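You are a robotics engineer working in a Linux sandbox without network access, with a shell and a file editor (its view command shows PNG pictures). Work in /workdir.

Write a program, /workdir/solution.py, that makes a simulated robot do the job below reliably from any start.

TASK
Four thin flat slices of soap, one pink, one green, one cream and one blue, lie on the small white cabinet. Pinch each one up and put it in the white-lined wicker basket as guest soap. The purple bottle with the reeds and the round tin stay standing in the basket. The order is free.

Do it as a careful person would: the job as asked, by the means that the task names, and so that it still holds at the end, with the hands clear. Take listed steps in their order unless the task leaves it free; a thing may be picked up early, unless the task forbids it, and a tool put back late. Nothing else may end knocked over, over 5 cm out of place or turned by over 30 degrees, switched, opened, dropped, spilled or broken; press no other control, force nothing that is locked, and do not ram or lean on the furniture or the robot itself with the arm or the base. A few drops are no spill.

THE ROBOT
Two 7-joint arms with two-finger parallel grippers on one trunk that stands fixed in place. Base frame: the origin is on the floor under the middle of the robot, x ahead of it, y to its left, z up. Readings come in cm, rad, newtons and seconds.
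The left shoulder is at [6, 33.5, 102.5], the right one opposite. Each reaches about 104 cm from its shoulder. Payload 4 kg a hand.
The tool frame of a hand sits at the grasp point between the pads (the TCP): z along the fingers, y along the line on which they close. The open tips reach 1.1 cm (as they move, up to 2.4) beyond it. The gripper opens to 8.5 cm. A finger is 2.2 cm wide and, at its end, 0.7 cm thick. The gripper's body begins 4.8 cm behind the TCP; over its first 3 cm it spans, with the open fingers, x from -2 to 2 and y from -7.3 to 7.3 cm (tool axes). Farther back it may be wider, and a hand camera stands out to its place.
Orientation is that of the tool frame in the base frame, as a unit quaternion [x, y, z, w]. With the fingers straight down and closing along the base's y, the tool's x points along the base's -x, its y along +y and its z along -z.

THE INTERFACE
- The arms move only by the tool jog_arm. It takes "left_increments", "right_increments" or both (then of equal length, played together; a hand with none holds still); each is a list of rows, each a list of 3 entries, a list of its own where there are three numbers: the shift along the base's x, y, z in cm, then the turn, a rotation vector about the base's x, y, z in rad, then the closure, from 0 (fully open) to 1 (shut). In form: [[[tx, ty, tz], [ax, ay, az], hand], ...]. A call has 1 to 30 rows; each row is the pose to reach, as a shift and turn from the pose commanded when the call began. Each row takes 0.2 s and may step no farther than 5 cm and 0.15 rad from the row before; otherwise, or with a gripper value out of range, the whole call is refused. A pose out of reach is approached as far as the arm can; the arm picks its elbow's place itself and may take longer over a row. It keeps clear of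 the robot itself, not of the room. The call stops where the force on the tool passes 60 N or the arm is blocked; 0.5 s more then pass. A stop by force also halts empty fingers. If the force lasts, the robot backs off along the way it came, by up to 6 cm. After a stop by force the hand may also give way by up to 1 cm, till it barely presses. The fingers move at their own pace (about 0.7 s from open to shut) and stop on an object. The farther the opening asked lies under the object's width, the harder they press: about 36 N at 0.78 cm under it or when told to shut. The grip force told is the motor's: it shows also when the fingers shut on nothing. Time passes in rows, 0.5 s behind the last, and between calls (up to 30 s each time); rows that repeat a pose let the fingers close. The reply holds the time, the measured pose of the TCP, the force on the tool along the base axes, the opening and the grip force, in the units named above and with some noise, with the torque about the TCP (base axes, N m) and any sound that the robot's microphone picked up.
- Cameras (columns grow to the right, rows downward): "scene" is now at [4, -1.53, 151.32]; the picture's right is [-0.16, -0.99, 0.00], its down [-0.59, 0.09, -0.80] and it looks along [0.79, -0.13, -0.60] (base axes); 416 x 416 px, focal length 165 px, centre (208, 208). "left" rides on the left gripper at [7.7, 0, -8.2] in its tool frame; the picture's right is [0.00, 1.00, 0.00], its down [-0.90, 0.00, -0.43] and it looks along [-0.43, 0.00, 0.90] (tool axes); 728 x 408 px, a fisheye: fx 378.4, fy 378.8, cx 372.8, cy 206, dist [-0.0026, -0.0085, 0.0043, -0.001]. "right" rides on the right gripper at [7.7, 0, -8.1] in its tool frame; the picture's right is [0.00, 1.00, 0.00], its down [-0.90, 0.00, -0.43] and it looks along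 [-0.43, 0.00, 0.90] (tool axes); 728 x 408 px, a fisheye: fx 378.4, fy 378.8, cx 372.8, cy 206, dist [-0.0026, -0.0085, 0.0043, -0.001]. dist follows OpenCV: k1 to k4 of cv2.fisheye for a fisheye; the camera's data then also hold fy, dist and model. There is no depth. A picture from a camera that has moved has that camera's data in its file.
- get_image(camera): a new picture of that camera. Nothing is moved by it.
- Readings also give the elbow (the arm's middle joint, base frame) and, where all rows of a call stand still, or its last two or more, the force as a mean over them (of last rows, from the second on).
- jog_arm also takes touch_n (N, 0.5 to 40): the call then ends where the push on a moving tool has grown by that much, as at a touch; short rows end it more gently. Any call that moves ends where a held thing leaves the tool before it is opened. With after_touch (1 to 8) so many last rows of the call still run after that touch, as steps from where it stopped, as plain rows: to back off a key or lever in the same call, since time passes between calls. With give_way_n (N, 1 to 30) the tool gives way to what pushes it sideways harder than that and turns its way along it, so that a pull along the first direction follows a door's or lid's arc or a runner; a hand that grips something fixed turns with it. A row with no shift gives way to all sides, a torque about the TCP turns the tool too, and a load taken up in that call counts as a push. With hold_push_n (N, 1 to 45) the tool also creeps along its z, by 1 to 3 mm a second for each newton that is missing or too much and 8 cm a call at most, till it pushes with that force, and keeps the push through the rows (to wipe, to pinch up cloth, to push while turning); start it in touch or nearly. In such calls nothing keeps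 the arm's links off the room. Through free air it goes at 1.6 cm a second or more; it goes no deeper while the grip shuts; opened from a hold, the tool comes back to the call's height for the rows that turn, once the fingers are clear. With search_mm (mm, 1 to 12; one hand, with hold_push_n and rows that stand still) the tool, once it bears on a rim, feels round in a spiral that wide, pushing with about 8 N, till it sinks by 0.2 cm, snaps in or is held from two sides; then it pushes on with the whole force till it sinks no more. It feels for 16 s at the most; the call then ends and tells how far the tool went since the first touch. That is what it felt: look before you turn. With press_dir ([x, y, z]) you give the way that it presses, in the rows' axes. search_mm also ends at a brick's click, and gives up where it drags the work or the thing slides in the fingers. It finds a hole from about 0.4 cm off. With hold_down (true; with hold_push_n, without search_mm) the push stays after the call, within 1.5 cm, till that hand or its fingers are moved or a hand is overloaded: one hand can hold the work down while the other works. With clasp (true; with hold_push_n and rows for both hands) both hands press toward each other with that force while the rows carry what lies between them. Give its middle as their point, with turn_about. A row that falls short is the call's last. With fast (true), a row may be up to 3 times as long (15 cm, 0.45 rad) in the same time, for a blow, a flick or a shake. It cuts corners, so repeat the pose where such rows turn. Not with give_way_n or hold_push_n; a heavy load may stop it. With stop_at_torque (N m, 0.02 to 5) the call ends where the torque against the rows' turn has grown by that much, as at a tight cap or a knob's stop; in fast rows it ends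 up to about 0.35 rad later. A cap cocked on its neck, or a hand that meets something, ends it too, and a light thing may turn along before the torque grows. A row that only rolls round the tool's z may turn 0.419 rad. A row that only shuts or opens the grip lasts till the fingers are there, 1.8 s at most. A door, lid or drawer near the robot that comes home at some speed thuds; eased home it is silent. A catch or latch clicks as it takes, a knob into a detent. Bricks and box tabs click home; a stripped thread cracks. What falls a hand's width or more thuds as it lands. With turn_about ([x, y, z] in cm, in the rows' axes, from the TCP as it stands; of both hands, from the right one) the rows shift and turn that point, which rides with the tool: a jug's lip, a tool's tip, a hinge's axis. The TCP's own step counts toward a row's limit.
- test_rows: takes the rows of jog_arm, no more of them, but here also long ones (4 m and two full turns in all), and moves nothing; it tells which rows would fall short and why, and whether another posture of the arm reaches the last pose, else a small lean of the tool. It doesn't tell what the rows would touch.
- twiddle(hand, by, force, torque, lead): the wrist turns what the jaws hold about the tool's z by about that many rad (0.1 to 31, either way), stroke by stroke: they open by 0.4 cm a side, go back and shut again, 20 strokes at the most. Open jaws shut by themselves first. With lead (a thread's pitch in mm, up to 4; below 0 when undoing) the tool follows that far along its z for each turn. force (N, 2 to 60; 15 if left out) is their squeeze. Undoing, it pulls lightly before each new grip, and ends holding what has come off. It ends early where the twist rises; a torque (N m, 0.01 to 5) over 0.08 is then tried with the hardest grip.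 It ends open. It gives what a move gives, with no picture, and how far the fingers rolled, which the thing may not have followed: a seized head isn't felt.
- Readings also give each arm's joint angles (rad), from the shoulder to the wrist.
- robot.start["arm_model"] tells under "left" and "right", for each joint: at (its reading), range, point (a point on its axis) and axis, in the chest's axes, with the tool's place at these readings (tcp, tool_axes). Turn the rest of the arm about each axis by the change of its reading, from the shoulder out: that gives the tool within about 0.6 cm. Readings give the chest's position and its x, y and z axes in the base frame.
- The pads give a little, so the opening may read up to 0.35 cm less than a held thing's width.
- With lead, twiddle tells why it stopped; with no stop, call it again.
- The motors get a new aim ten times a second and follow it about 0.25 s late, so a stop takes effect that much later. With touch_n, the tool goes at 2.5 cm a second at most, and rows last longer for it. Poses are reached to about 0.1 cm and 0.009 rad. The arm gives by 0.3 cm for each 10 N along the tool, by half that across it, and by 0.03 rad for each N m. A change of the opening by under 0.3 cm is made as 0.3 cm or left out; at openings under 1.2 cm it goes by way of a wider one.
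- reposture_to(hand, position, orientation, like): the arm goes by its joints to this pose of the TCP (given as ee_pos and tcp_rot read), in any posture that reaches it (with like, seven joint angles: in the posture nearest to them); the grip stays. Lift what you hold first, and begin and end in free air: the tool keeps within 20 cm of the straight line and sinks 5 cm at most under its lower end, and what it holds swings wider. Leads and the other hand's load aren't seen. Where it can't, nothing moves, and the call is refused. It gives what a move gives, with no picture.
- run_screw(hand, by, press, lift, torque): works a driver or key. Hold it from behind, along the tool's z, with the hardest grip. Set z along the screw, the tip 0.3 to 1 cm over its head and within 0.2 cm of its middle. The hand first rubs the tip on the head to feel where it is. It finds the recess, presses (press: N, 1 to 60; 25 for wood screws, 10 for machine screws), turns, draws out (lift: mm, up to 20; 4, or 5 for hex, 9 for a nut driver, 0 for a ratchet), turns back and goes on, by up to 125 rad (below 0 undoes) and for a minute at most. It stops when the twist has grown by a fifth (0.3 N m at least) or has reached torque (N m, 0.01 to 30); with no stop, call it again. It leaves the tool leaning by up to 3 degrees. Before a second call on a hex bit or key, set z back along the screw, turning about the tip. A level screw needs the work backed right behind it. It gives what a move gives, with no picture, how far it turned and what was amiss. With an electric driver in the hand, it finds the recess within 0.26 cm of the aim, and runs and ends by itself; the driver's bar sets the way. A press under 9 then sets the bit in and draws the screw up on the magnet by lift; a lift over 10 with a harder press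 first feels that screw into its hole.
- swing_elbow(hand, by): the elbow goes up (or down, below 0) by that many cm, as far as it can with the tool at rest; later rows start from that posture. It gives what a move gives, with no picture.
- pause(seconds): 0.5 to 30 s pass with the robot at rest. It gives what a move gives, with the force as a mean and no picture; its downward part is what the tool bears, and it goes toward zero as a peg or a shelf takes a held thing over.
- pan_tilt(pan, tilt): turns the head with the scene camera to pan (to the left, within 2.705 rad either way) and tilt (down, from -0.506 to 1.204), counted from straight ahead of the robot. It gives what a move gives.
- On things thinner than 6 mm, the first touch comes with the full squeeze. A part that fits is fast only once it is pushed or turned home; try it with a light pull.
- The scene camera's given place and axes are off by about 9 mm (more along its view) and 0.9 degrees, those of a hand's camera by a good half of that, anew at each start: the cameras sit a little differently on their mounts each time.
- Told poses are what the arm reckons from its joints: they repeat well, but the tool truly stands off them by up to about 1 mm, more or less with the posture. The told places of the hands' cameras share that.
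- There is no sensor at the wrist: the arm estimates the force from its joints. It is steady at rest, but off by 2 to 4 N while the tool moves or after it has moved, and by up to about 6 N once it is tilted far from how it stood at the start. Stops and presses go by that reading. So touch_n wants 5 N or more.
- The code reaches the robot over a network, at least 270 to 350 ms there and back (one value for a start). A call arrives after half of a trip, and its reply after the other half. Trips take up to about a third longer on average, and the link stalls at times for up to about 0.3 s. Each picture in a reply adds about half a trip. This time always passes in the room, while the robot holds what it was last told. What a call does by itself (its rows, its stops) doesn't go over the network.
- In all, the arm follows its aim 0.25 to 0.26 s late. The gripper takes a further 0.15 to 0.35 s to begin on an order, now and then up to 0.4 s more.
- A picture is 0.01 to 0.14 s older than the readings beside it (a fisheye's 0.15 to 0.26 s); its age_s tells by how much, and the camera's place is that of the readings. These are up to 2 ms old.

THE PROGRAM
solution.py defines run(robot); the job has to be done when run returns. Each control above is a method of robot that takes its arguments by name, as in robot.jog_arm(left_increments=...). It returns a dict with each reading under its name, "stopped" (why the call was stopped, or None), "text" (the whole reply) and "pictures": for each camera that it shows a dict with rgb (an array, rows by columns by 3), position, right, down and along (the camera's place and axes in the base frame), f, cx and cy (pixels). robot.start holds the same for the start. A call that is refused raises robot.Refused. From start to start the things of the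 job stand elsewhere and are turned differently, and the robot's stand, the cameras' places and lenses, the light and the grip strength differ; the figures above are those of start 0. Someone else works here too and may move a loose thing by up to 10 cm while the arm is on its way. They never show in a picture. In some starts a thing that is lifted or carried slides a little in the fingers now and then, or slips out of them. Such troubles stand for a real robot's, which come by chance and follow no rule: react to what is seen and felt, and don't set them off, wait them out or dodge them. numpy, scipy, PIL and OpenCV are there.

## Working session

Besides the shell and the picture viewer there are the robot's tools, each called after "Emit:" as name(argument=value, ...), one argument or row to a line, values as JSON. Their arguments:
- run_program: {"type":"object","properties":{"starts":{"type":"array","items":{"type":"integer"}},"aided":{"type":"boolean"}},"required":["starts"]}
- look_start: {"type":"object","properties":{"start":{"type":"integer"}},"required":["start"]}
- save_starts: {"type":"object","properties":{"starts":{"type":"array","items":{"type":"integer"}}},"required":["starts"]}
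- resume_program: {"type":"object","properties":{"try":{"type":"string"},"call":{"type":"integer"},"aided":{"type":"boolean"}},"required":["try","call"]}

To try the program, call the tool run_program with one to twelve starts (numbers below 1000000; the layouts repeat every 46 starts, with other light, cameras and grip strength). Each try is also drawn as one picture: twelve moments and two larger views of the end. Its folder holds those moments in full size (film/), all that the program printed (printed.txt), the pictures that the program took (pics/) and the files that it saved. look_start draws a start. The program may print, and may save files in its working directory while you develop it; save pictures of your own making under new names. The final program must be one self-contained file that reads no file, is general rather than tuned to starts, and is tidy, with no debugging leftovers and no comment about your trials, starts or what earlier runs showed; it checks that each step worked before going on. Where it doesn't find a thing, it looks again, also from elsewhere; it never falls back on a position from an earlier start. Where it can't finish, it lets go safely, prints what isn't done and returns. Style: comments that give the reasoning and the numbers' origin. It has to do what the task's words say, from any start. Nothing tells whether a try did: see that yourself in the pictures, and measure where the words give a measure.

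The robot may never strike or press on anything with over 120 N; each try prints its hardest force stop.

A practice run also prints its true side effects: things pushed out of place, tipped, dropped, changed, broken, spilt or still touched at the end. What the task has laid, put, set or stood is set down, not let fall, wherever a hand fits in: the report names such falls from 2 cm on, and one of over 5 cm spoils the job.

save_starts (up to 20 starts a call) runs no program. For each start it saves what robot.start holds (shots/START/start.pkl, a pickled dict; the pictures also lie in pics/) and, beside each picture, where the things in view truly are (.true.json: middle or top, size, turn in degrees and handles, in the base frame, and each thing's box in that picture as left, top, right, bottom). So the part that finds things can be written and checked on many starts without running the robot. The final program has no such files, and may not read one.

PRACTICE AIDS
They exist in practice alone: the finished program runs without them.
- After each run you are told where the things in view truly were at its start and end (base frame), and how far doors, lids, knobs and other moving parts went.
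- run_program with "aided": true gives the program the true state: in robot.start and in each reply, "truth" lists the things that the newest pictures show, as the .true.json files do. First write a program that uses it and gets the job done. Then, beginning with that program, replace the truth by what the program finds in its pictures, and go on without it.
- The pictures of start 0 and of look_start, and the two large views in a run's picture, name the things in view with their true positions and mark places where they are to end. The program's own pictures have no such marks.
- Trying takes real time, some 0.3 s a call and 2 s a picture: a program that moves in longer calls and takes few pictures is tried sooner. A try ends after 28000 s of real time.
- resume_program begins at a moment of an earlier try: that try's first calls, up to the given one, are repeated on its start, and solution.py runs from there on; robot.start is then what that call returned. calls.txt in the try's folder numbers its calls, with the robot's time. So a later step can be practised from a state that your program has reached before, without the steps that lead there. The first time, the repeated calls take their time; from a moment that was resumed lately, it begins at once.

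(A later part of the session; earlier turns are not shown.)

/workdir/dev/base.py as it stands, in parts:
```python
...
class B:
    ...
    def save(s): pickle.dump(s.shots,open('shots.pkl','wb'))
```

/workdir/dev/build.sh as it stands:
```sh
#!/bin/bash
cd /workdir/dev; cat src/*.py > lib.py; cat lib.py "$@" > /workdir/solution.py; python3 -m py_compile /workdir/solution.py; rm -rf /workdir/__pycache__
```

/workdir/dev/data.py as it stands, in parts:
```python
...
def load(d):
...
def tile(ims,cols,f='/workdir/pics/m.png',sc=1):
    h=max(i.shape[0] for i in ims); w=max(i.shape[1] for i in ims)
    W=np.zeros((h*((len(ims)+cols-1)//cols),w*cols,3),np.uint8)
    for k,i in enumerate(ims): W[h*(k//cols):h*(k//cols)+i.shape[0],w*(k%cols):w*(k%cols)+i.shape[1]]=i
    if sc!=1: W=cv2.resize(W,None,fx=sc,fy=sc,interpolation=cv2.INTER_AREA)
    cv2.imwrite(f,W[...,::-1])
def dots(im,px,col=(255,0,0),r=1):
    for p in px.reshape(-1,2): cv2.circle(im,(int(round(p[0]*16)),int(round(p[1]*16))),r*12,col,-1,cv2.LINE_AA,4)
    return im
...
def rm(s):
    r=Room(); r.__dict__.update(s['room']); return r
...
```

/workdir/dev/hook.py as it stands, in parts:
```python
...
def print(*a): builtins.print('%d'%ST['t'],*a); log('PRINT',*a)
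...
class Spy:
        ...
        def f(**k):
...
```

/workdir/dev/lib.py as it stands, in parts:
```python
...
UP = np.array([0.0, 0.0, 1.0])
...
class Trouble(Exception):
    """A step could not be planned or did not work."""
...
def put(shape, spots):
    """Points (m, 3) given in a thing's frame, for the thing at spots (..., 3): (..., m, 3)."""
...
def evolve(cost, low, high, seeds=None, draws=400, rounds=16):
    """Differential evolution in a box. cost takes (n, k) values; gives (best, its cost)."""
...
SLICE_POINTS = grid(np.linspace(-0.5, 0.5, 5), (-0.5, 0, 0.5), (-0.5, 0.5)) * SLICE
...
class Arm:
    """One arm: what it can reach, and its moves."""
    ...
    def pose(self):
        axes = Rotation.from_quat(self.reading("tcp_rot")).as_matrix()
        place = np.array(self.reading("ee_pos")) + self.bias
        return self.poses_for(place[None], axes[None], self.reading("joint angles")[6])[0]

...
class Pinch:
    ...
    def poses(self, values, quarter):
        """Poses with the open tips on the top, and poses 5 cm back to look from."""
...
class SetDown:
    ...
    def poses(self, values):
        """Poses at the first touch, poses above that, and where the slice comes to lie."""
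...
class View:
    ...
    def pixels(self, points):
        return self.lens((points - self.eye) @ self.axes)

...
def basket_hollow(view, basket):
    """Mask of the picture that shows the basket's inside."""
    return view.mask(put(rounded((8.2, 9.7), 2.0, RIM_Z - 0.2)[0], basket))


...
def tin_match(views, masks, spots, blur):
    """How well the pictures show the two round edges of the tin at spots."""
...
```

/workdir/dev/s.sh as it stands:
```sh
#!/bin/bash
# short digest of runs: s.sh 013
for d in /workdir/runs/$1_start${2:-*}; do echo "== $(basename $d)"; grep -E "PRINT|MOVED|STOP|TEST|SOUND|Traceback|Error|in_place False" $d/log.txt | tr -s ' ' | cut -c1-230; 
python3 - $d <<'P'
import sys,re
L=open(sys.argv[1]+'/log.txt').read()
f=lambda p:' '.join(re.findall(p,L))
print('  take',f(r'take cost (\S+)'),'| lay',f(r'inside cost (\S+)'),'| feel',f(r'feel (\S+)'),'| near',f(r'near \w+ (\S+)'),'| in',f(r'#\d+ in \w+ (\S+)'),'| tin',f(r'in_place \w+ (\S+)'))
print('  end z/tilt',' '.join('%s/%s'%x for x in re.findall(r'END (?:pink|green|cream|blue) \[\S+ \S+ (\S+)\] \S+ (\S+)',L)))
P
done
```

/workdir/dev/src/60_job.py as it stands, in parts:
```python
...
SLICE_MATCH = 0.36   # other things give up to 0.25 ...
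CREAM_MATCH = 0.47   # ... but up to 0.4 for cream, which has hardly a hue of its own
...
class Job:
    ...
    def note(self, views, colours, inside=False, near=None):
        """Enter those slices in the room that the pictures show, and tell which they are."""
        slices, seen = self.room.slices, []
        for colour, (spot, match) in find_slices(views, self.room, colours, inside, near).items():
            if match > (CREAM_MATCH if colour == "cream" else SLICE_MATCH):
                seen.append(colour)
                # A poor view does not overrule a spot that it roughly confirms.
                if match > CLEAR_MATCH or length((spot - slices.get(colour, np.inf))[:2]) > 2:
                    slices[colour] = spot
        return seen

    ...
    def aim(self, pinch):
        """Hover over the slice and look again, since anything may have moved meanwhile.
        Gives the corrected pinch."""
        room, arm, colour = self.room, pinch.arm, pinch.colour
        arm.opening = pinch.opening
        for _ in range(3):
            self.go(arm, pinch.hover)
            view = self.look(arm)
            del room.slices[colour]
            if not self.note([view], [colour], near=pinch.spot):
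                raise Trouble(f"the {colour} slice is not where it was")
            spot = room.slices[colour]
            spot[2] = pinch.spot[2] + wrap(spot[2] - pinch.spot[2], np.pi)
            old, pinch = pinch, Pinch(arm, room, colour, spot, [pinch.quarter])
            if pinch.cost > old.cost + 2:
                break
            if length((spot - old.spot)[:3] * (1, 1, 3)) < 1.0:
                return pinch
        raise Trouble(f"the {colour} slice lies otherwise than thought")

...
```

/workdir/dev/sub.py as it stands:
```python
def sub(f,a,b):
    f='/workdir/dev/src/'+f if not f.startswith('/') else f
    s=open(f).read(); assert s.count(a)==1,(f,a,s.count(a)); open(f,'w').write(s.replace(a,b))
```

```bash
cd /workdir/dev; ./s.sh 017
```

```text
== 017_start109
 328.8 PRINT All four are in the basket.
  take 0.22 0.41 0.63 0.80 | lay 0.28 1.56 2.02 3.02 | feel -0.04 0.05 -0.02 -0.01 -0.03 0.07 -0.05 0.04 | near 0.77 0.77 0.80 0.78 | in 0.79 0.70 0.77 0.77 | tin 0.78 0.72 0.74 0.77
  end z/tilt 79.2/0 80.2/0 80.8/17 79.2/0
== 017_start156
 201.9 PRINT Trouble: the cream slice is not where it was.
 247.5 tin_in_place False 0.50
 328.9 tin_in_place False 0.50
 372.7 MOVED green [86.1, 9.9, 79.2] -88.0 -> [85.7, 10.0, 79.2] -87.0 0
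 372.7 MOVED blue [83.1, 11.2, 79.2] 94.0 -> [82.3, 11.3, 79.2] 95.0 0
 372.7 MOVED tin [80.3, 6.0, 82.9] -12.0 -> [79.9, 6.0, 82.9] -11.0 0
 372.7 MOVED basket [81.3, 4.5, 82.6] 3.0 -> [80.9, 4.5, 82.6] 4.0 0
 372.7 MOVED bottle [85.3, 0.5, 84.1] -20.0 -> [85.0, 0.6, 84.1] -19.0 0
 392.5 PRINT All four are in the basket.
  take 0.07 0.18 0.23 0.37 | lay 0.43 0.98 2.48 4.20 | feel -0.06 -0.00 -0.03 0.05 -0.16 -0.25 -0.11 0.08 | near 0.81 0.72 0.39 0.80 0.75 | in 0.79 0.80 0.80 0.76 | tin 0.74 0.59 0.50 0.82 0.50 0.81
  end z/tilt 80.7/14 79.2/0 80.2/0 79.2/0
== 017_start203
 169.0 tin_in_place False 0.54
 242.6 tin_in_place False 0.49
 285.5 MOVED green [82.4, 9.2, 79.7] -9.0 -> [82.2, 9.0, 79.7] -9.0 14
 383.3 PRINT All four are in the basket.
  take 0.13 0.45 0.39 0.44 | lay 0.27 1.58 2.80 5.09 | feel -0.01 0.05 0.01 0.04 0.10 0.80 0.18 -0.01 | near 0.77 0.78 0.70 0.78 | in 0.79 0.79 0.79 0.76 | tin 0.74 0.54 0.70 0.49 0.81 0.66
  end z/tilt 80.2/0 79.7/15 81.2/0 79.2/0
== 017_start250
 243.5 tin_in_place False 0.50
 311.9 tin_in_place False 0.50
 347.0 MOVED blue [85.7, 5.2, 79.2] 88.0 -> [85.9, 5.0, 79.2] 85.0 0
 375.8 PRINT All four are in the basket.
  take 0.22 0.61 0.43 0.46 | lay 0.41 1.45 2.43 3.31 | feel -0.06 0.00 -0.04 -0.02 -0.13 0.65 -0.11 0.60 | near 0.81 0.80 0.62 0.78 | in 0.80 0.77 0.81 0.80 | tin 0.72 0.75 0.50 0.82 0.50 0.85
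  end z/tilt 81.2/0 79.7/15 80.2/0 79.2/0
== 017_start297
 223.4 tin_in_place False 0.53
 331.9 MOVED pink [71.6, -9.8, 81.2] 173.0 -> [71.7, -9.3, 78.7] 173.0 0
 400.6 PRINT All four are in the basket.
  take 0.28 0.20 0.42 0.50 0.03 | lay 0.70 1.01 2.06 3.74 | feel -0.07 -0.01 -0.09 0.07 -0.07 -0.03 -0.20 0.04 -0.09 0.00 | near 0.79 0.78 0.79 0.80 0.79 0.78 | in 0.79 0.81 0.75 0.81 | tin 0.75 0.57 0.53 0.74 0.71
  end z/tilt 79.2/0 80.2/0 79.2/0 79.2/0
== 017_start344
 269.7 MOVED pink [76.3, -14.6, 81.2] -34.0 -> [76.5, -14.3, 78.7] -34.0 0
 317.2 MOVED blue [88.2, 10.2, 79.7] 96.0 -> [87.5, 10.2, 79.2] 95.0 0
 391.3 MOVED cream [76.1, -11.8, 81.2] 172.0 -> [76.7, -11.8, 78.7] 173.0 0
 415.7 tin_in_place False 0.54
 449.7 MOVED pink [90.8, 10.3, 80.2] -97.0 -> [91.1, 10.0, 80.2] -98.0 1
 470.9 PRINT All four are in the basket.
  take 0.47 1.62 0.40 0.11 0.91 0.11 | lay 1.06 1.95 2.26 3.39 | feel -0.07 -0.08 -0.06 -0.02 -0.10 0.00 -0.05 0.28 -0.07 -0.04 -0.06 0.29 | near 0.80 0.80 0.78 0.79 0.78 0.80 | in 0.74 0.80 0.80 0.79 | tin 0.78 0.69 0.74 0.54 0.81
  end z/tilt 80.2/1 79.2/0 80.7/26 79.2/0
== 017_start391
 359.5 PRINT All four are in the basket.
  take 0.07 0.24 0.00 0.06 | lay 0.23 1.21 1.96 3.12 | feel 0.02 -0.02 -0.04 -0.07 -0.09 -0.20 -0.07 0.21 | near 0.77 0.81 0.80 0.78 | in 0.81 0.80 0.80 0.78 | tin 0.78 0.78 0.75 0.69
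  end z/tilt 80.2/0 79.2/0 80.7/27 79.2/0
== 017_start438
 135.0 MOVED tin [75.0, 1.0, 82.9] -12.0 -> [75.2, 1.2, 82.9] -12.0 0
 135.0 MOVED basket [76.0, -0.5, 82.6] 3.0 -> [76.2, -0.3, 82.6] 3.0 0
 235.0 tin_in_place False 0.50
 270.9 MOVED green [79.9, 6.1, 80.2] 3.0 -> [80.1, 5.7, 80.2] -13.0 0
 304.9 tin_in_place False 0.44
 367.5 PRINT All four are in the basket.
  take 0.09 0.35 0.39 0.95 | lay 0.26 2.46 2.95 3.48 | feel -0.06 0.02 0.02 0.15 0.02 -0.10 -0.02 0.01 | near 0.77 0.80 0.63 0.80 | in 0.80 0.80 0.80 0.80 | tin 0.66 0.78 0.50 0.82 0.44 0.80
  end z/tilt 80.7/16 80.2/0 79.2/0 79.2/0
== 017_start486
 239.0 tin_in_place False 0.49
 319.0 tin_in_place False 0.43
 354.2 MOVED green [80.5, 9.9, 80.2] 74.0 -> [80.6, 9.6, 80.2] 74.0 0
 382.7 PRINT All four are in the basket.
  take 0.04 0.05 0.22 0.30 | lay 0.32 0.98 2.03 4.16 | feel -0.02 -0.04 -0.01 0.01 0.00 0.37 0.03 0.16 | near 0.59 0.80 0.78 0.80 | in 0.80 0.81 0.79 0.78 | tin 0.68 0.56 0.49 0.71 0.43 0.78
  end z/tilt 79.2/0 80.2/0 80.7/24 79.2/0
== 017_start52
 230.8 tin_in_place False 0.45
 341.7 MOVED cream [71.0, -9.8, 81.2] 145.0 -> [71.5, -9.3, 78.7] 145.0 0
 368.8 tin_in_place False 0.54
 420.1 PRINT All four are in the basket.
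  take 0.06 0.35 0.46 0.69 0.03 | lay 0.24 1.41 2.09 2.17 | feel -0.05 -0.03 -0.05 0.08 -0.02 0.30 -0.06 0.02 -0.04 -0.01 | near 0.76 0.77 0.81 0.81 0.74 | in 0.80 0.80 0.80 0.81 | tin 0.75 0.69 0.45 0.66 0.54 0.69
  end z/tilt 80.2/0 79.2/0 79.2/0 79.2/0
== 017_start533
 336.8 MOVED green [75.7, -14.3, 81.3] 171.0 -> [76.4, -14.4, 78.7] 172.0 0
 406.4 PRINT All four are in the basket.
  take 0.18 0.73 1.20 0.11 0.14 | lay 0.73 2.27 2.14 3.04 | feel -0.33 -0.00 -0.30 0.04 -0.30 -0.13 -0.41 -0.00 -0.33 0.53 | near 0.78 0.76 0.79 0.79 0.81 | in 0.78 0.56 0.62 0.75 | tin 0.71 0.82 0.82 0.57
  end z/tilt 79.7/24 80.8/16 79.2/0 80.2/9
== 017_start62
 326.6 PRINT All four are in the basket.
  take 0.20 0.67 1.32 3.35 | lay 0.27 1.57 1.96 3.64 | feel -0.08 0.03 -0.02 0.01 -0.09 -0.02 -0.08 0.73 | near 0.75 0.59 0.79 0.79 | in 0.80 0.80 0.80 0.79 | tin 0.75 0.74 0.71 0.76
  end z/tilt 79.7/16 80.2/0 79.2/0 79.2/0
```

```bash
cd /workdir/dev; grep -E "near cream" ../runs/017_start156/log.txt | cut -c1-120; python3 -c "
from data import *
S=load('017_start156'); i=[k for k,s in enumerate(S) if s['tag']=='hover cream']; j=[k for k,s in enumerate(S) if s['tag'].startswith('search')][-1]
S2=load('017_start203'); j2=[k for k,s in enumerate(S2) if s['tag'].startswith('search')][-1]
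tile([S[k]['v'].picture['rgb'] for k in i[:2]+[j]]+[S2[j2]['v'].picture['rgb']],2,sc=.8)"
```

```text
 201.9    #13 near cream 0.39 [ 85.41 -12.67   0.18] err 0.20/0.06 dz 0.0 tilt 0 |
 224.7    #15 near cream 0.80 [ 85.78 -12.77   0.11] err 0.24/0.01 dz 0.0 tilt 0 |
```

View /workdir/pics/m.png

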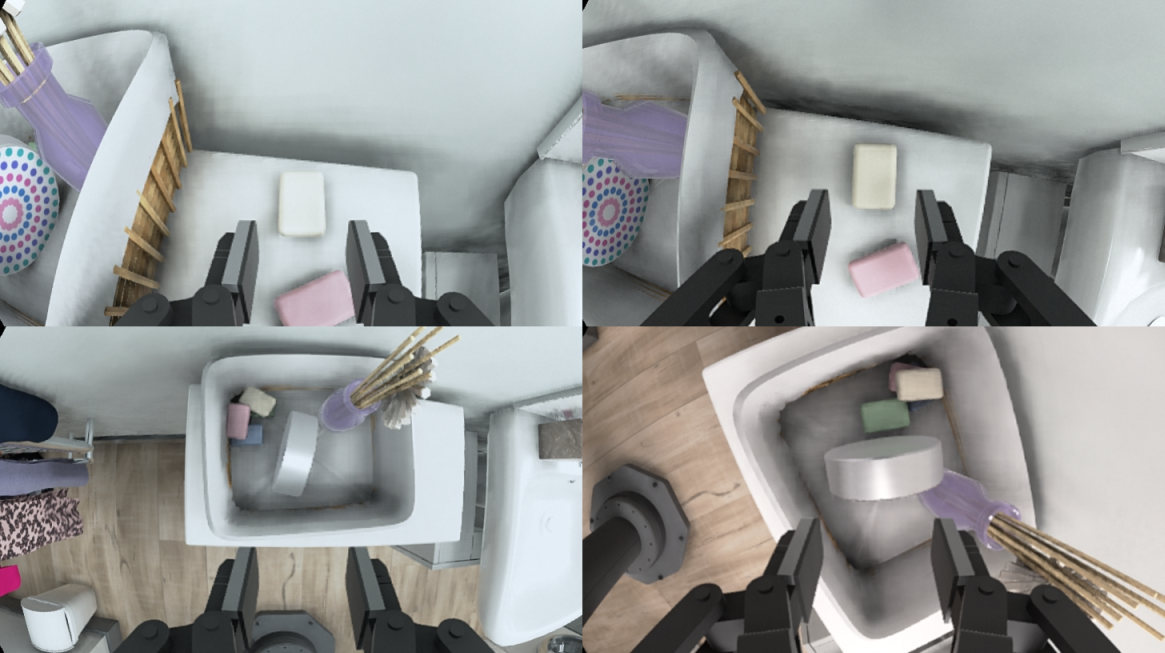

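```bash
cd /workdir/dev && python3 - <<'E'
from sub import sub
sub('60_job.py','''(CREAM_MATCH if colour == "cream" else SLICE_MATCH):''','''(CREAM_MATCH if colour == "cream" and near is None else SLICE_MATCH):''')
sub('60_job.py','''                raise Trouble(f"the {colour} slice is not where it was")
''','''                if self.failures[colour] < 2:
                    raise Trouble(f"the {colour} slice does not show where it was")
                # Glare hides it from here, while the searches keep showing it: the grip will tell.
                room.slices[colour] = pinch.spot
''')
E
cat > drop.py <<'E'

# dev only: inject faults to exercise the recovery code
RG=np.random.default_rng(); FAULT=dict(n=0,armed=False)
_take=Job.take
def take(s,p):
    _take(s,p); FAULT['n']+=1
    if FAULT['n'] in (1,3): FAULT['armed']=True
    if FAULT['n']==4:
        a=RG.uniform(0,6.28); d=np.array([1.3*np.cos(a),1.3*np.sin(a),0]); r=s.room
        r.basket=r.basket+d; r.tin=r.tin+d; r.bottle=r.bottle+d; print('INJECT stale basket',d)
Job.take=take
_jog=Arm.jog
def jog(s,poses,**k):
    if FAULT['armed'] and s.load and len(poses)>8:
        FAULT['armed']=False; n=int(RG.integers(1,len(poses))); _jog(s,poses[:n]); o=s.opening
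        s.opening=o+1.6; _jog(s,np.repeat(s.pose[None],2,0)); s.opening=o; _jog(s,np.repeat(s.pose[None],2,0))
        print('INJECT drop at',s.pose[:3]); s.reply['stopped']='injected'; return 'injected'
    return _jog(s,poses,**k)
Arm.jog=jog
E
./build.sh hook.py drop.py
```

```text
(no output)
```

Emit:
run_program(
  starts=[29,30,32,33,58,60],
  aided=true,
)

```text
start 29: the program ran to its end; ended at 518 s after 238 calls; force stops 0; side effects: none; picture: runs/018_start29/film.png
truly, at the start (base frame, cm): soap end middle [80.7, -8.9, 78.7], turned 9.0 degrees; soap end middle [79.5, -15.4, 78.7], turned 106.0 degrees; soap end middle [91.1, -12.4, 78.7], turned -170.0 degrees; soap end middle [84.2, 16.7, 78.7], turned 90.0 degrees
truly, at the end (base frame, cm): soap end middle [89.4, 10.6, 79.8], turned -87.0 degrees; soap end middle [85.8, 12.3, 79.2], turned -167.0 degrees; soap end middle [83.9, -11.8, 79.5], turned -158.0 degrees; soap end middle [91.6, 10.1, 79.2], turned 93.0 degrees; hair band middle [65.8, 54.5, 85.0], its own corners [[62.5, 54.3, 75.0], [66.7, 54.0, 74.6], [68.7, 55.8, 78.0], [64.2, 55.6, 77.5]], 11% lying open; sweatshirt middle [76.9, 61.8, 98.8], its own corners (two of the hem, then the upper outer ends) [[65.8, 74.8, 58.0], [88.8, 48.5, 69.1], [90.8, 70.3, 127.8], [79.2, 80.3, 126.9]], the middle of its top edge [83.8, 73.8, 127.8], 25% lying open; basin tap lever middle [85.0, -54.8, 92.1], turned to -0.0 degrees (shut 0.0, open 25.0)
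truly, parts that move: basin tap lever turns from 0 (shut) to 25 (open) degrees: -0 at the start, -0 to -0 on the way, -0 at the end; pop-up plug slides from 0 (shut) to 11 (open) mm: -0 at the start, -0 to -0 on the way, -0 at the end
109 INJECT drop at [85.81  9.41 93.58]
110 Trouble: the green slice slipped out of the fingers.
221 INJECT drop at [ 84.57 -13.51  84.76]
222 Trouble: the cream slice slipped out of the fingers.
333 INJECT stale basket [-1.15 -0.6   0.  ]
404 Trouble: the basket or the tin is not where it was.
518 Not in the basket: cream.

start 30: the program ran to its end; ended at 488 s after 226 calls; force stops 0; side effects: none; picture: runs/018_start30/film.png
truly, at the start (base frame, cm): soap end middle [70.5, -16.5, 78.7], turned 39.0 degrees; wicker basket top [70.6, -0.5, 78.7], turned 0.0 degrees; soap end middle [70.1, -23.5, 78.7], turned -168.0 degrees; soap end middle [80.3, -18.8, 78.7], turned -169.0 degrees; soap end middle [68.1, 11.7, 78.7], turned 90.0 degrees; diffuser flower middle [74.2, -5.6, 88.9], turned -20.0 degrees; diffuser reed middle [75.0, -5.3, 90.8], turned 25.0 degrees; diffuser reed middle [73.8, -4.9, 89.6], turned -65.0 degrees; diffuser reed middle [73.8, -4.2, 89.8], turned -110.0 degrees; diffuser reed middle [74.2, -3.7, 90.0], turned -155.0 degrees; diffuser reed middle [75.4, -4.8, 90.6], turned 70.0 degrees; diffuser reed middle [74.9, -3.7, 90.2], turned 160.0 degrees; diffuser reed middle [75.4, -4.2, 90.4], turned 115.0 degrees; toothbrush middle [81.5, -43.1, 90.0], turned -59.0 degrees; reed diffuser bottle middle [74.6, -4.5, 84.1], turned -20.0 degrees; patterned tin middle [69.6, 1.0, 82.9], turned -12.0 degrees
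truly, at the end (base frame, cm): soap end middle [75.6, 5.4, 79.2], turned 88.0 degrees; wicker basket top [70.9, -0.2, 78.7], turned -1.0 degrees; soap end middle [65.0, 0.6, 79.2], turned -93.0 degrees; soap end middle [75.5, 6.7, 80.2], turned 122.0 degrees; soap end middle [72.6, 5.9, 79.2], turned 88.0 degrees; hair band middle [55.8, 49.5, 85.0], its own corners [[52.5, 49.3, 75.0], [56.7, 49.0, 74.6], [58.7, 50.8, 78.0], [54.2, 50.6, 77.5]], 11% lying open; sweatshirt middle [66.9, 56.8, 98.8], its own corners (two of the hem, then the upper outer ends) [[55.8, 69.8, 58.0], [78.8, 43.5, 69.1], [80.8, 65.3, 127.8], [69.2, 75.3, 126.9]], the middle of its top edge [73.8, 68.8, 127.8], 25% lying open; basin tap lever middle [75.0, -59.8, 92.1], turned to -0.0 degrees (shut 0.0, open 25.0); toothbrush middle [80.7, -46.9, 89.9], turned -23.0 degrees; tap head middle [79.3, -59.8, 90.9], turned to -0.0 degrees (shut -40.0, open 40.0); toothbrush middle [81.5, -43.1, 90.0], turned -59.0 degrees; toothbrush middle [82.5, -46.9, 89.8], turned 29.0 degrees; tongue cleaner middle [82.7, -42.0, 91.3], turned 1.0 degrees; toothbrush holder middle [80.2, -44.5, 84.9], turned 0.0 degrees; pop-up plug middle [63.9, -59.5, 71.7], slid to -0.0 (shut 0.0, open 1.1); soap pump middle [79.4, -68.6, 93.5], slid to -0.0 (shut 0.0, open 1.1)
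truly, parts that move: basin tap lever turns from 0 (shut) to 25 (open) degrees: -0 at the start, -0 to -0 on the way, -0 at the end; tap head turns from -40 (shut) to 40 (open) degrees: -0 at the start, -0 to -0 on the way, -0 at the end; pop-up plug slides from 0 (shut) to 11 (open) mm: -0 at the start, -0 to -0 on the way, -0 at the end; soap pump slides from 0 (shut) to 11 (open) mm: -0 at the start, -0 to -0 on the way, -0 at the end
111 INJECT drop at [66.57  1.52 93.24]
112 Trouble: the green slice slipped out of the fingers.
232 INJECT drop at [68.03 13.6  86.22]
233 Trouble: the blue slice slipped out of the fingers.
266 INJECT stale basket [-0.79 -1.03  0.  ]
278 Trouble: the basket or the tin is not where it was.
488 All four are in the basket.

start 32: the program ran to its end; ended at 746 s after 336 calls; force stops 0; side effects: none; picture: runs/018_start32/film.png
truly, at the start (base frame, cm): soap end middle [71.0, -7.0, 78.7], turned 31.0 degrees; soap end middle [77.6, -11.3, 78.7], turned -142.0 degrees; soap end middle [86.0, -7.2, 78.7], turned 0.0 degrees; soap end middle [79.2, 21.7, 78.7], turned 90.0 degrees
truly, at the end (base frame, cm): soap end middle [79.7, 6.7, 80.0], turned 59.0 degrees; wicker basket top [81.7, 9.5, 78.7], turned 0.0 degrees; soap end middle [86.2, 15.3, 80.2], turned -87.0 degrees; soap end middle [82.8, 16.5, 79.2], turned -80.0 degrees; soap end middle [85.9, 15.7, 79.2], turned 98.0 degrees; hair band middle [60.8, 59.5, 85.0], its own corners [[57.5, 59.3, 75.0], [61.7, 59.0, 74.6], [63.7, 60.8, 78.0], [59.2, 60.6, 77.5]], 11% lying open; sweatshirt middle [71.9, 66.8, 98.8], its own corners (two of the hem, then the upper outer ends) [[60.8, 79.8, 58.0], [83.8, 53.5, 69.1], [85.8, 75.3, 127.8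], [74.2, 85.3, 126.9]], the middle of its top edge [78.8, 78.8, 127.8], 25% lying open; basin tap lever middle [80.0, -49.8, 92.1], turned to -0.0 degrees (shut 0.0, open 25.0); toothbrush middle [85.7, -36.9, 89.9], turned -23.0 degrees; tap head middle [84.3, -49.8, 90.9], turned to -0.0 degrees (shut -40.0, open 40.0); toothbrush middle [86.5, -33.1, 90.0], turned -59.0 degrees; toothbrush middle [87.5, -36.9, 89.8], turned 29.0 degrees; pop-up plug middle [68.9, -49.5, 71.7], slid to -0.0 (shut 0.0, open 1.1); tongue cleaner middle [87.7, -32.0, 91.3], turned 1.0 degrees
truly, parts that move: basin tap lever turns from 0 (shut) to 25 (open) degrees: -0 at the start, -0 to -0 on the way, -0 at the end; tap head turns from -40 (shut) to 40 (open) degrees: -0 at the start, -0 to -0 on the way, -0 at the end; pop-up plug slides from 0 (shut) to 11 (open) mm: -0 at the start, -0 to -0 on the way, -0 at the end
115 INJECT drop at [77.07 10.7  93.33]
116 Trouble: the pink slice slipped out of the fingers.
291 INJECT drop at [75.19 -5.28 91.09]
293 Trouble: the green slice slipped out of the fingers.
341 INJECT stale basket [1.26 0.31 0.  ]
476 Trouble: a slice still lies on the top.
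496 Trouble: the cream slice does not show where it was.
559 Trouble: a slice still lies on the top.
579 Trouble: the cream slice does not show where it was.
640 Trouble: a slice still lies on the top.
679 Trouble: the fingers did not close squarely on the cream slice.
746 All four are in the basket.

start 33: the program ran to its end; ended at 507 s after 234 calls; force stops 0; side effects: none; picture: runs/018_start33/film.png
truly, at the start (base frame, cm): soap end middle [84.8, -21.3, 78.7], turned 28.0 degrees; soap end middle [76.7, -16.6, 78.7], turned -13.0 degrees; soap end middle [82.5, -15.1, 78.7], turned -110.0 degrees; soap end middle [77.3, 11.7, 78.7], turned 90.0 degrees
truly, at the end (base frame, cm): soap end middle [84.9, 5.7, 79.2], turned 86.0 degrees; wicker basket top [80.2, 0.0, 78.7], turned -1.0 degrees; soap end middle [83.7, 6.9, 80.2], turned 179.0 degrees; soap end middle [77.1, -2.0, 79.2], turned -57.0 degrees; soap end middle [78.7, 13.5, 79.5], turned 72.0 degrees; hair band middle [60.8, 49.5, 85.0], its own corners [[57.5, 49.3, 75.0], [61.7, 49.0, 74.6], [63.7, 50.8, 78.0], [59.2, 50.6, 77.5]], 11% lying open; sweatshirt middle [71.9, 56.8, 98.8], its own corners (two of the hem, then the upper outer ends) [[60.8, 69.8, 58.0], [83.8, 43.5, 69.1], [85.8, 65.3, 127.8], [74.2, 75.3, 126.9]], the middle of its top edge [78.8, 68.8, 127.8], 25% lying open; basin tap lever middle [80.0, -59.8, 92.1], turned to -0.0 degrees (shut 0.0, open 25.0); toothbrush middle [85.7, -46.9, 89.9], turned -23.0 degrees
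truly, parts that move: basin tap lever turns from 0 (shut) to 25 (open) degrees: -0 at the start, -0 to -0 on the way, -0 at the end
110 INJECT drop at [77.25 14.13 90.01]
111 Trouble: the blue slice slipped out of the fingers.
328 INJECT drop at [74.67 -8.59 93.26]
329 Trouble: the cream slice slipped out of the fingers.
355 INJECT stale basket [-1.27  0.27  0.  ]
370 Trouble: the basket or the tin is not where it was.
507 Not in the basket: blue.

start 58: the program ran to its end; ended at 409 s after 196 calls; force stops 0; side effects: none; picture: runs/018_start58/film.png
truly, at the start (base frame, cm): soap end middle [70.2, -11.6, 78.7], turned 160.0 degrees; soap end middle [79.7, -17.8, 78.7], turned 70.0 degrees; soap end middle [86.5, -15.1, 78.7], turned -13.0 degrees; soap end middle [79.5, 16.7, 78.7], turned 90.0 degrees
truly, at the end (base frame, cm): soap end middle [78.3, 2.2, 79.2], turned 27.0 degrees; wicker basket top [81.9, 4.5, 78.7], turned 0.0 degrees; soap end middle [84.5, 12.6, 79.9], turned 10.0 degrees; soap end middle [76.7, 8.6, 80.0], turned 144.0 degrees; soap end middle [86.5, 10.2, 79.2], turned 101.0 degrees; hair band middle [60.8, 54.5, 85.0], its own corners [[57.5, 54.3, 75.0], [61.7, 54.0, 74.6], [63.7, 55.8, 78.0], [59.2, 55.6, 77.5]], 11% lying open; sweatshirt middle [71.9, 61.8, 98.8], its own corners (two of the hem, then the upper outer ends) [[60.8, 74.8, 58.0], [83.8, 48.5, 69.1], [85.8, 70.3, 127.8], [74.2, 80.3, 126.9]], the middle of its top edge [78.8, 73.8, 127.8], 25% lying open; basin tap lever middle [80.0, -54.8, 92.1], turned to -0.0 degrees (shut 0.0, open 25.0); toothbrush middle [85.7, -41.9, 89.9], turned -23.0 degrees; tap head middle [84.3, -54.8, 90.9], turned to -0.0 degrees (shut -40.0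, open 40.0); toothbrush middle [86.5, -38.1, 90.0], turned -59.0 degrees
truly, parts that move: basin tap lever turns from 0 (shut) to 25 (open) degrees: -0 at the start, -0 to -0 on the way, -0 at the end; tap head turns from -40 (shut) to 40 (open) degrees: -0 at the start, -0 to -0 on the way, -0 at the end
117 INJECT drop at [76.54  4.23 93.35]
118 Trouble: the pink slice slipped out of the fingers.
229 INJECT drop at [77.42  5.16 93.51]
230 Trouble: the cream slice slipped out of the fingers.
271 INJECT stale basket [0.35 1.25 0.  ]
285 Trouble: the basket or the tin is not where it was.
408 All four are in the basket.

start 60: the program ran to its end; ended at 592 s after 265 calls; force stops 0; side effects: soap end on the floor; soap end was dropped, not set down; picture: runs/018_start60/film.png
truly, at the start (base frame, cm): soap end middle [86.8, -23.2, 78.7], turned -176.0 degrees; soap end middle [70.9, -18.6, 78.7], turned 62.0 degrees; soap end middle [77.7, -15.6, 78.7], turned -114.0 degrees; soap end middle [79.2, 11.7, 78.7], turned 90.0 degrees
truly, at the end (base frame, cm): soap end middle [86.6, 5.2, 79.2], turned 79.0 degrees; soap end middle [75.5, -1.4, 80.0], turned -104.0 degrees; hair band middle [60.8, 49.5, 85.0], its own corners [[57.5, 49.3, 75.0], [61.7, 49.0, 74.6], [63.7, 50.8, 78.0], [59.2, 50.6, 77.5]], 11% lying open; sweatshirt middle [71.9, 56.8, 98.8], its own corners (two of the hem, then the upper outer ends) [[60.8, 69.8, 58.0], [83.8, 43.5, 69.1], [85.8, 65.3, 127.8], [74.2, 75.3, 126.9]], the middle of its top edge [78.8, 68.8, 127.8], 25% lying open; basin tap lever middle [80.0, -59.8, 92.1], turned to -0.0 degrees (shut 0.0, open 25.0); toothbrush middle [85.7, -46.9, 89.9], turned -23.0 degrees
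truly, parts that move: basin tap lever turns from 0 (shut) to 25 (open) degrees: -0 at the start, -0 to -0 on the way, -0 at the end; tap head turns from -40 (shut) to 40 (open) degrees: -0 at the start, -0 to -0 on the way, -0 at the end
113 INJECT drop at [80.66 10.08 93.48]
114 Trouble: the blue slice slipped out of the fingers.
323 INJECT drop at [76.33 -8.44 93.12]
325 Trouble: the cream slice slipped out of the fingers.
444 INJECT stale basket [ 1.27 -0.28  0.  ]
458 Trouble: the basket or the tin is not where it was.
591 Not in the basket: cream, blue.
```

```bash
cd /workdir/dev && grep -E "END (blue|cream)" ../runs/018_start60/log.txt; awk '$1>330' ../runs/018_start32/log.txt | grep -E "tin_in|final|top .*cream 0.[4-9]|in cream" | sed -E 's/(pink|green|blue) 0\.[0-3][0-9] +\|//g' | cut -c1-150; echo; grep -E "#.* top" ../runs/018_start29/log.txt | awk '$1>222' | grep -o "cream [0-9.]* [^|]*" | head -9; grep -E "#.* top" ../runs/018_start33/log.txt | awk '$1>111' | grep -o "blue [0-9.]* [^|]*" | head -9;  grep -E "#.* in blue" ../runs/018_start60/log.txt | cut -c1-100
python3 -c "
from data import *
ims=[]
S=load('018_start32'); f=[k for k,s in enumerate(S) if s['tag']=='final'][:2]; c=rm(S[f[1]+1]).slices.get('cream')
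for k in f: v=S[k]['v']; ims.append(dots(v.picture['rgb'].copy(),v.pixels(put(SLICE_POINTS[1::2],c[:3])+78.7*UP)))
for d,col in(('018_start29','cream'),('018_start33','blue'),('018_start60','blue')):
    S=load(d); i=[k for k,s in enumerate(S) if s['tag']=='search '+col]; ims.append(S[i[1]]['v'].picture['rgb'])
ims.append(S[i[2]]['v'].picture['rgb'])
tile(ims,3,sc=.7)"
```

```text
 591.8 END cream [77.7, -15.6, 78.7] -114.0 0
 591.8 END blue [79.2, 11.7, 78.7] 90.0 0
 350.5    tin_in_place False 0.25
 355.9    tin_in_place True 0.56
 383.7    #24 top  cream 0.43 [78.75 -8.27  0.05] err 7.33/0.05 dz 0.0 tilt 0 |
 422.2    tin_in_place False 0.52
 428.0    tin_in_place True 0.58
 459.3    #28 in cream 0.80 [82.64 16.59  1.7 ] err 0.18/0.05 dz 0.0 tilt 0 |
 459.3 final
 476.4    #30 top   cream 0.50 [ 85.19 -12.09   1.41] err 28.69/0.34 dz -0.5 tilt 0 | 
 512.7    #32 in cream 0.40 [78.97 17.86 -0.14] err 4.07/1.26 dz 0.0 tilt 0 |
 522.3    #33 in cream 0.34 [78.95 17.85 -0.13] err 4.08/1.26 dz 0.0 tilt 0 |
 528.5    #34 in cream 0.38 [82.62 17.1   1.67] err 0.63/0.08 dz 0.0 tilt 0 |
 542.4    #35 in cream 0.68 [82.62 16.47  1.73] err 0.18/0.01 dz 0.0 tilt 0 |
 542.4 final
 559.6    #37 top   cream 0.58 [ 85.38 -11.53   1.34] err 28.15/0.41 dz -0.5 tilt 0 | 
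 594.5    #39 in cream 0.38 [79.22 18.07  0.09] err 3.91/1.48 dz 0.0 tilt 0 |
 603.9    #40 in cream 0.33 [81.01 17.34  1.7 ] err 1.97/0.05 dz 0.0 tilt 0 |
 610.0    #41 in cream 0.39 [88.35 12.02  2.11] err 7.13/0.36 dz 0.0 tilt 0 |
 623.3    #42 in cream 0.68 [82.69 16.46  1.73] err 0.12/0.01 dz 0.0 tilt 0 |
 623.3 final
 640.2    #44 top   cream 0.56 [ 85.41 -11.41   1.38] err 28.03/0.37 dz -0.5 tilt 0 | 
 693.4    #46 in cream 0.40 [78.88 17.81 -0.1 ] err 4.13/1.30 dz 0.0 tilt 0 |
 703.3    #47 in cream 0.34 [78.9  17.82 -0.11] err 4.12/1.29 dz 0.0 tilt 0 |
 709.4    #48 in cream 0.35 [87.61 12.13  1.47] err 6.49/0.27 dz 0.0 tilt 0 |
 722.3    #49 in cream 0.68 [82.68 16.49  1.74] err 0.13/0.00 dz 0.0 tilt 0 |
 722.3 final

cream 0.36 [74.14 17.77  2.59] err 30.79/0.94 dz -0.8 tilt 90 
cream 0.30   
cream 0.30   
cream 0.34 [73.82 -6.18  2.99] err 11.22/0.54 dz -0.8 tilt 90 
cream 0.38 [ 83.8  -10.48   0.21] err 1.02/0.18 dz -0.8 tilt 90 
cream 0.38 [ 83.8  -10.48   0.21] err 1.02/0.18 dz -0.8 tilt 90 
cream 0.38 [ 83.8  -10.48   0.21] err 1.02/0.18 dz -0.8 tilt 90 
cream 0.44 [ 84.   -10.94   0.48] err 0.63/0.10 dz -0.8 tilt 90 
cream 0.44 [ 84.   -10.94   0.48] err 0.63/0.10 dz -0.8 tilt 90 
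blue 0.20   
blue 0.30   
blue 0.30   
blue 0.30   
blue 0.23   
blue 0.23   
blue 0.23   
blue 0.30   
blue 0.30   
 120.0    #8 in blue 0.00   |
 123.9    #9 in blue 0.00   |
 130.6    #10 in blue 0.00   |
 138.5    #11 in blue 0.00   |
 146.2    #12 in blue 0.08   |
 159.0    #13 in blue 0.08   |
 169.4    #14 in blue 0.08   |
 180.2    #15 in blue 0.05   |
 187.2    #16 in blue 0.05   |
 201.3    #17 in blue 0.04   |
```

View /workdir/pics/m.png

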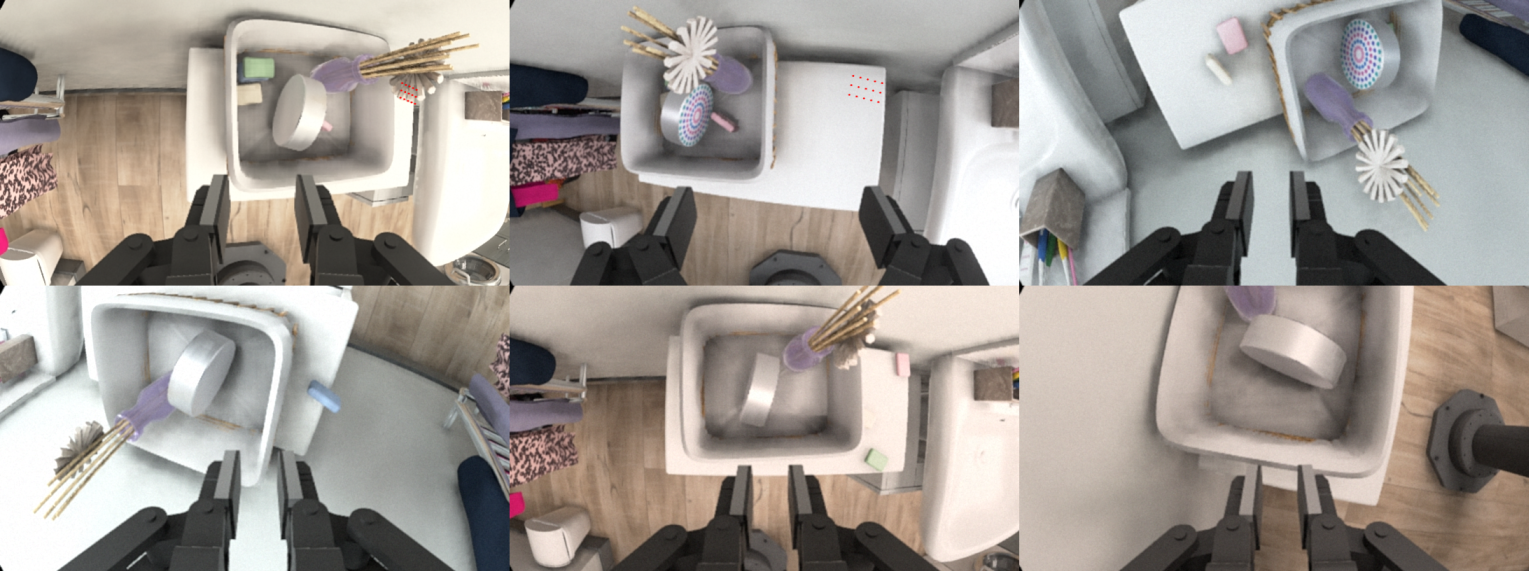

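```bash
cd /workdir/dev && cat > t11.py <<'E'
from data import *
import sys
g=np.random.default_rng(1); R=[]
def test(v,room):
    masks=[v.uncovered*basket_hollow(v,room.basket)]
    f=lambda sp:-tin_match([v],masks,sp,1.2)
    w=np.array([.4,.4,.05]); a,ca=evolve(f,room.tin-w,room.tin+w,draws=150,rounds=3)
    w=np.array([2,2,.1]); b,cb=evolve(f,room.tin-w,room.tin+w,draws=1500,rounds=5)
    return -ca,-cb
for d in sorted(glob.glob('/workdir/runs/017_*'))[::1]:
    S=load(d)
    for s in S:
        if not s['tag'].startswith('over') or s['pose'][2]<88: continue
        row=list(test(s['v'],rm(s)))
        for m in(1.,1.5,3,6):
            r=rm(s); a=g.uniform(0,6.28); dd=np.array([m*np.cos(a),m*np.sin(a),0]); r.basket=r.basket+dd; r.tin=r.tin+dd; row+=test(s['v'],r)
        R.append(row)
R=np.array(R); np.save('/tmp/tin.npy',R)
for k,n in enumerate((0,1,1.5,3,6)):
    a,b=R[:,2*k],R[:,2*k+1]; print(n,'near',np.percentile(a,[0,5,50,95,100]),'wide-near',np.percentile(b-a,[0,5,50,95,100]),'old',(a>.55).mean().round(2),[(t,((a>t)&(b-a<.05)).mean().round(2)) for t in(.4,.45,.5)])
E
python3 t11.py
```

```text
0 near [0.43 0.49 0.72 0.82 0.85] wide-near [-0.07 -0.    0.    0.04  0.06] old 0.77 [(0.4, np.float64(0.97)), (0.45, np.float64(0.94)), (0.5, np.float64(0.87))]
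1 near [0.14 0.21 0.34 0.63 0.76] wide-near [0.05 0.07 0.32 0.54 0.63] old 0.08 [(0.4, np.float64(0.02)), (0.45, np.float64(0.02)), (0.5, np.float64(0.02))]
1.5 near [0.13 0.16 0.3  0.63 0.72] wide-near [0.   0.09 0.34 0.58 0.61] old 0.08 [(0.4, np.float64(0.02)), (0.45, np.float64(0.02)), (0.5, np.float64(0.0))]
3 near [0.14 0.17 0.31 0.5  0.6 ] wide-near [-0.05 -0.01  0.14  0.43  0.55] old 0.03 [(0.4, np.float64(0.15)), (0.45, np.float64(0.11)), (0.5, np.float64(0.03))]
6 near [0.   0.15 0.27 0.41 0.44] wide-near [-0.02  0.02  0.12  0.27  0.64] old 0.0 [(0.4, np.float64(0.03)), (0.45, np.float64(0.0)), (0.5, np.float64(0.0))]
```

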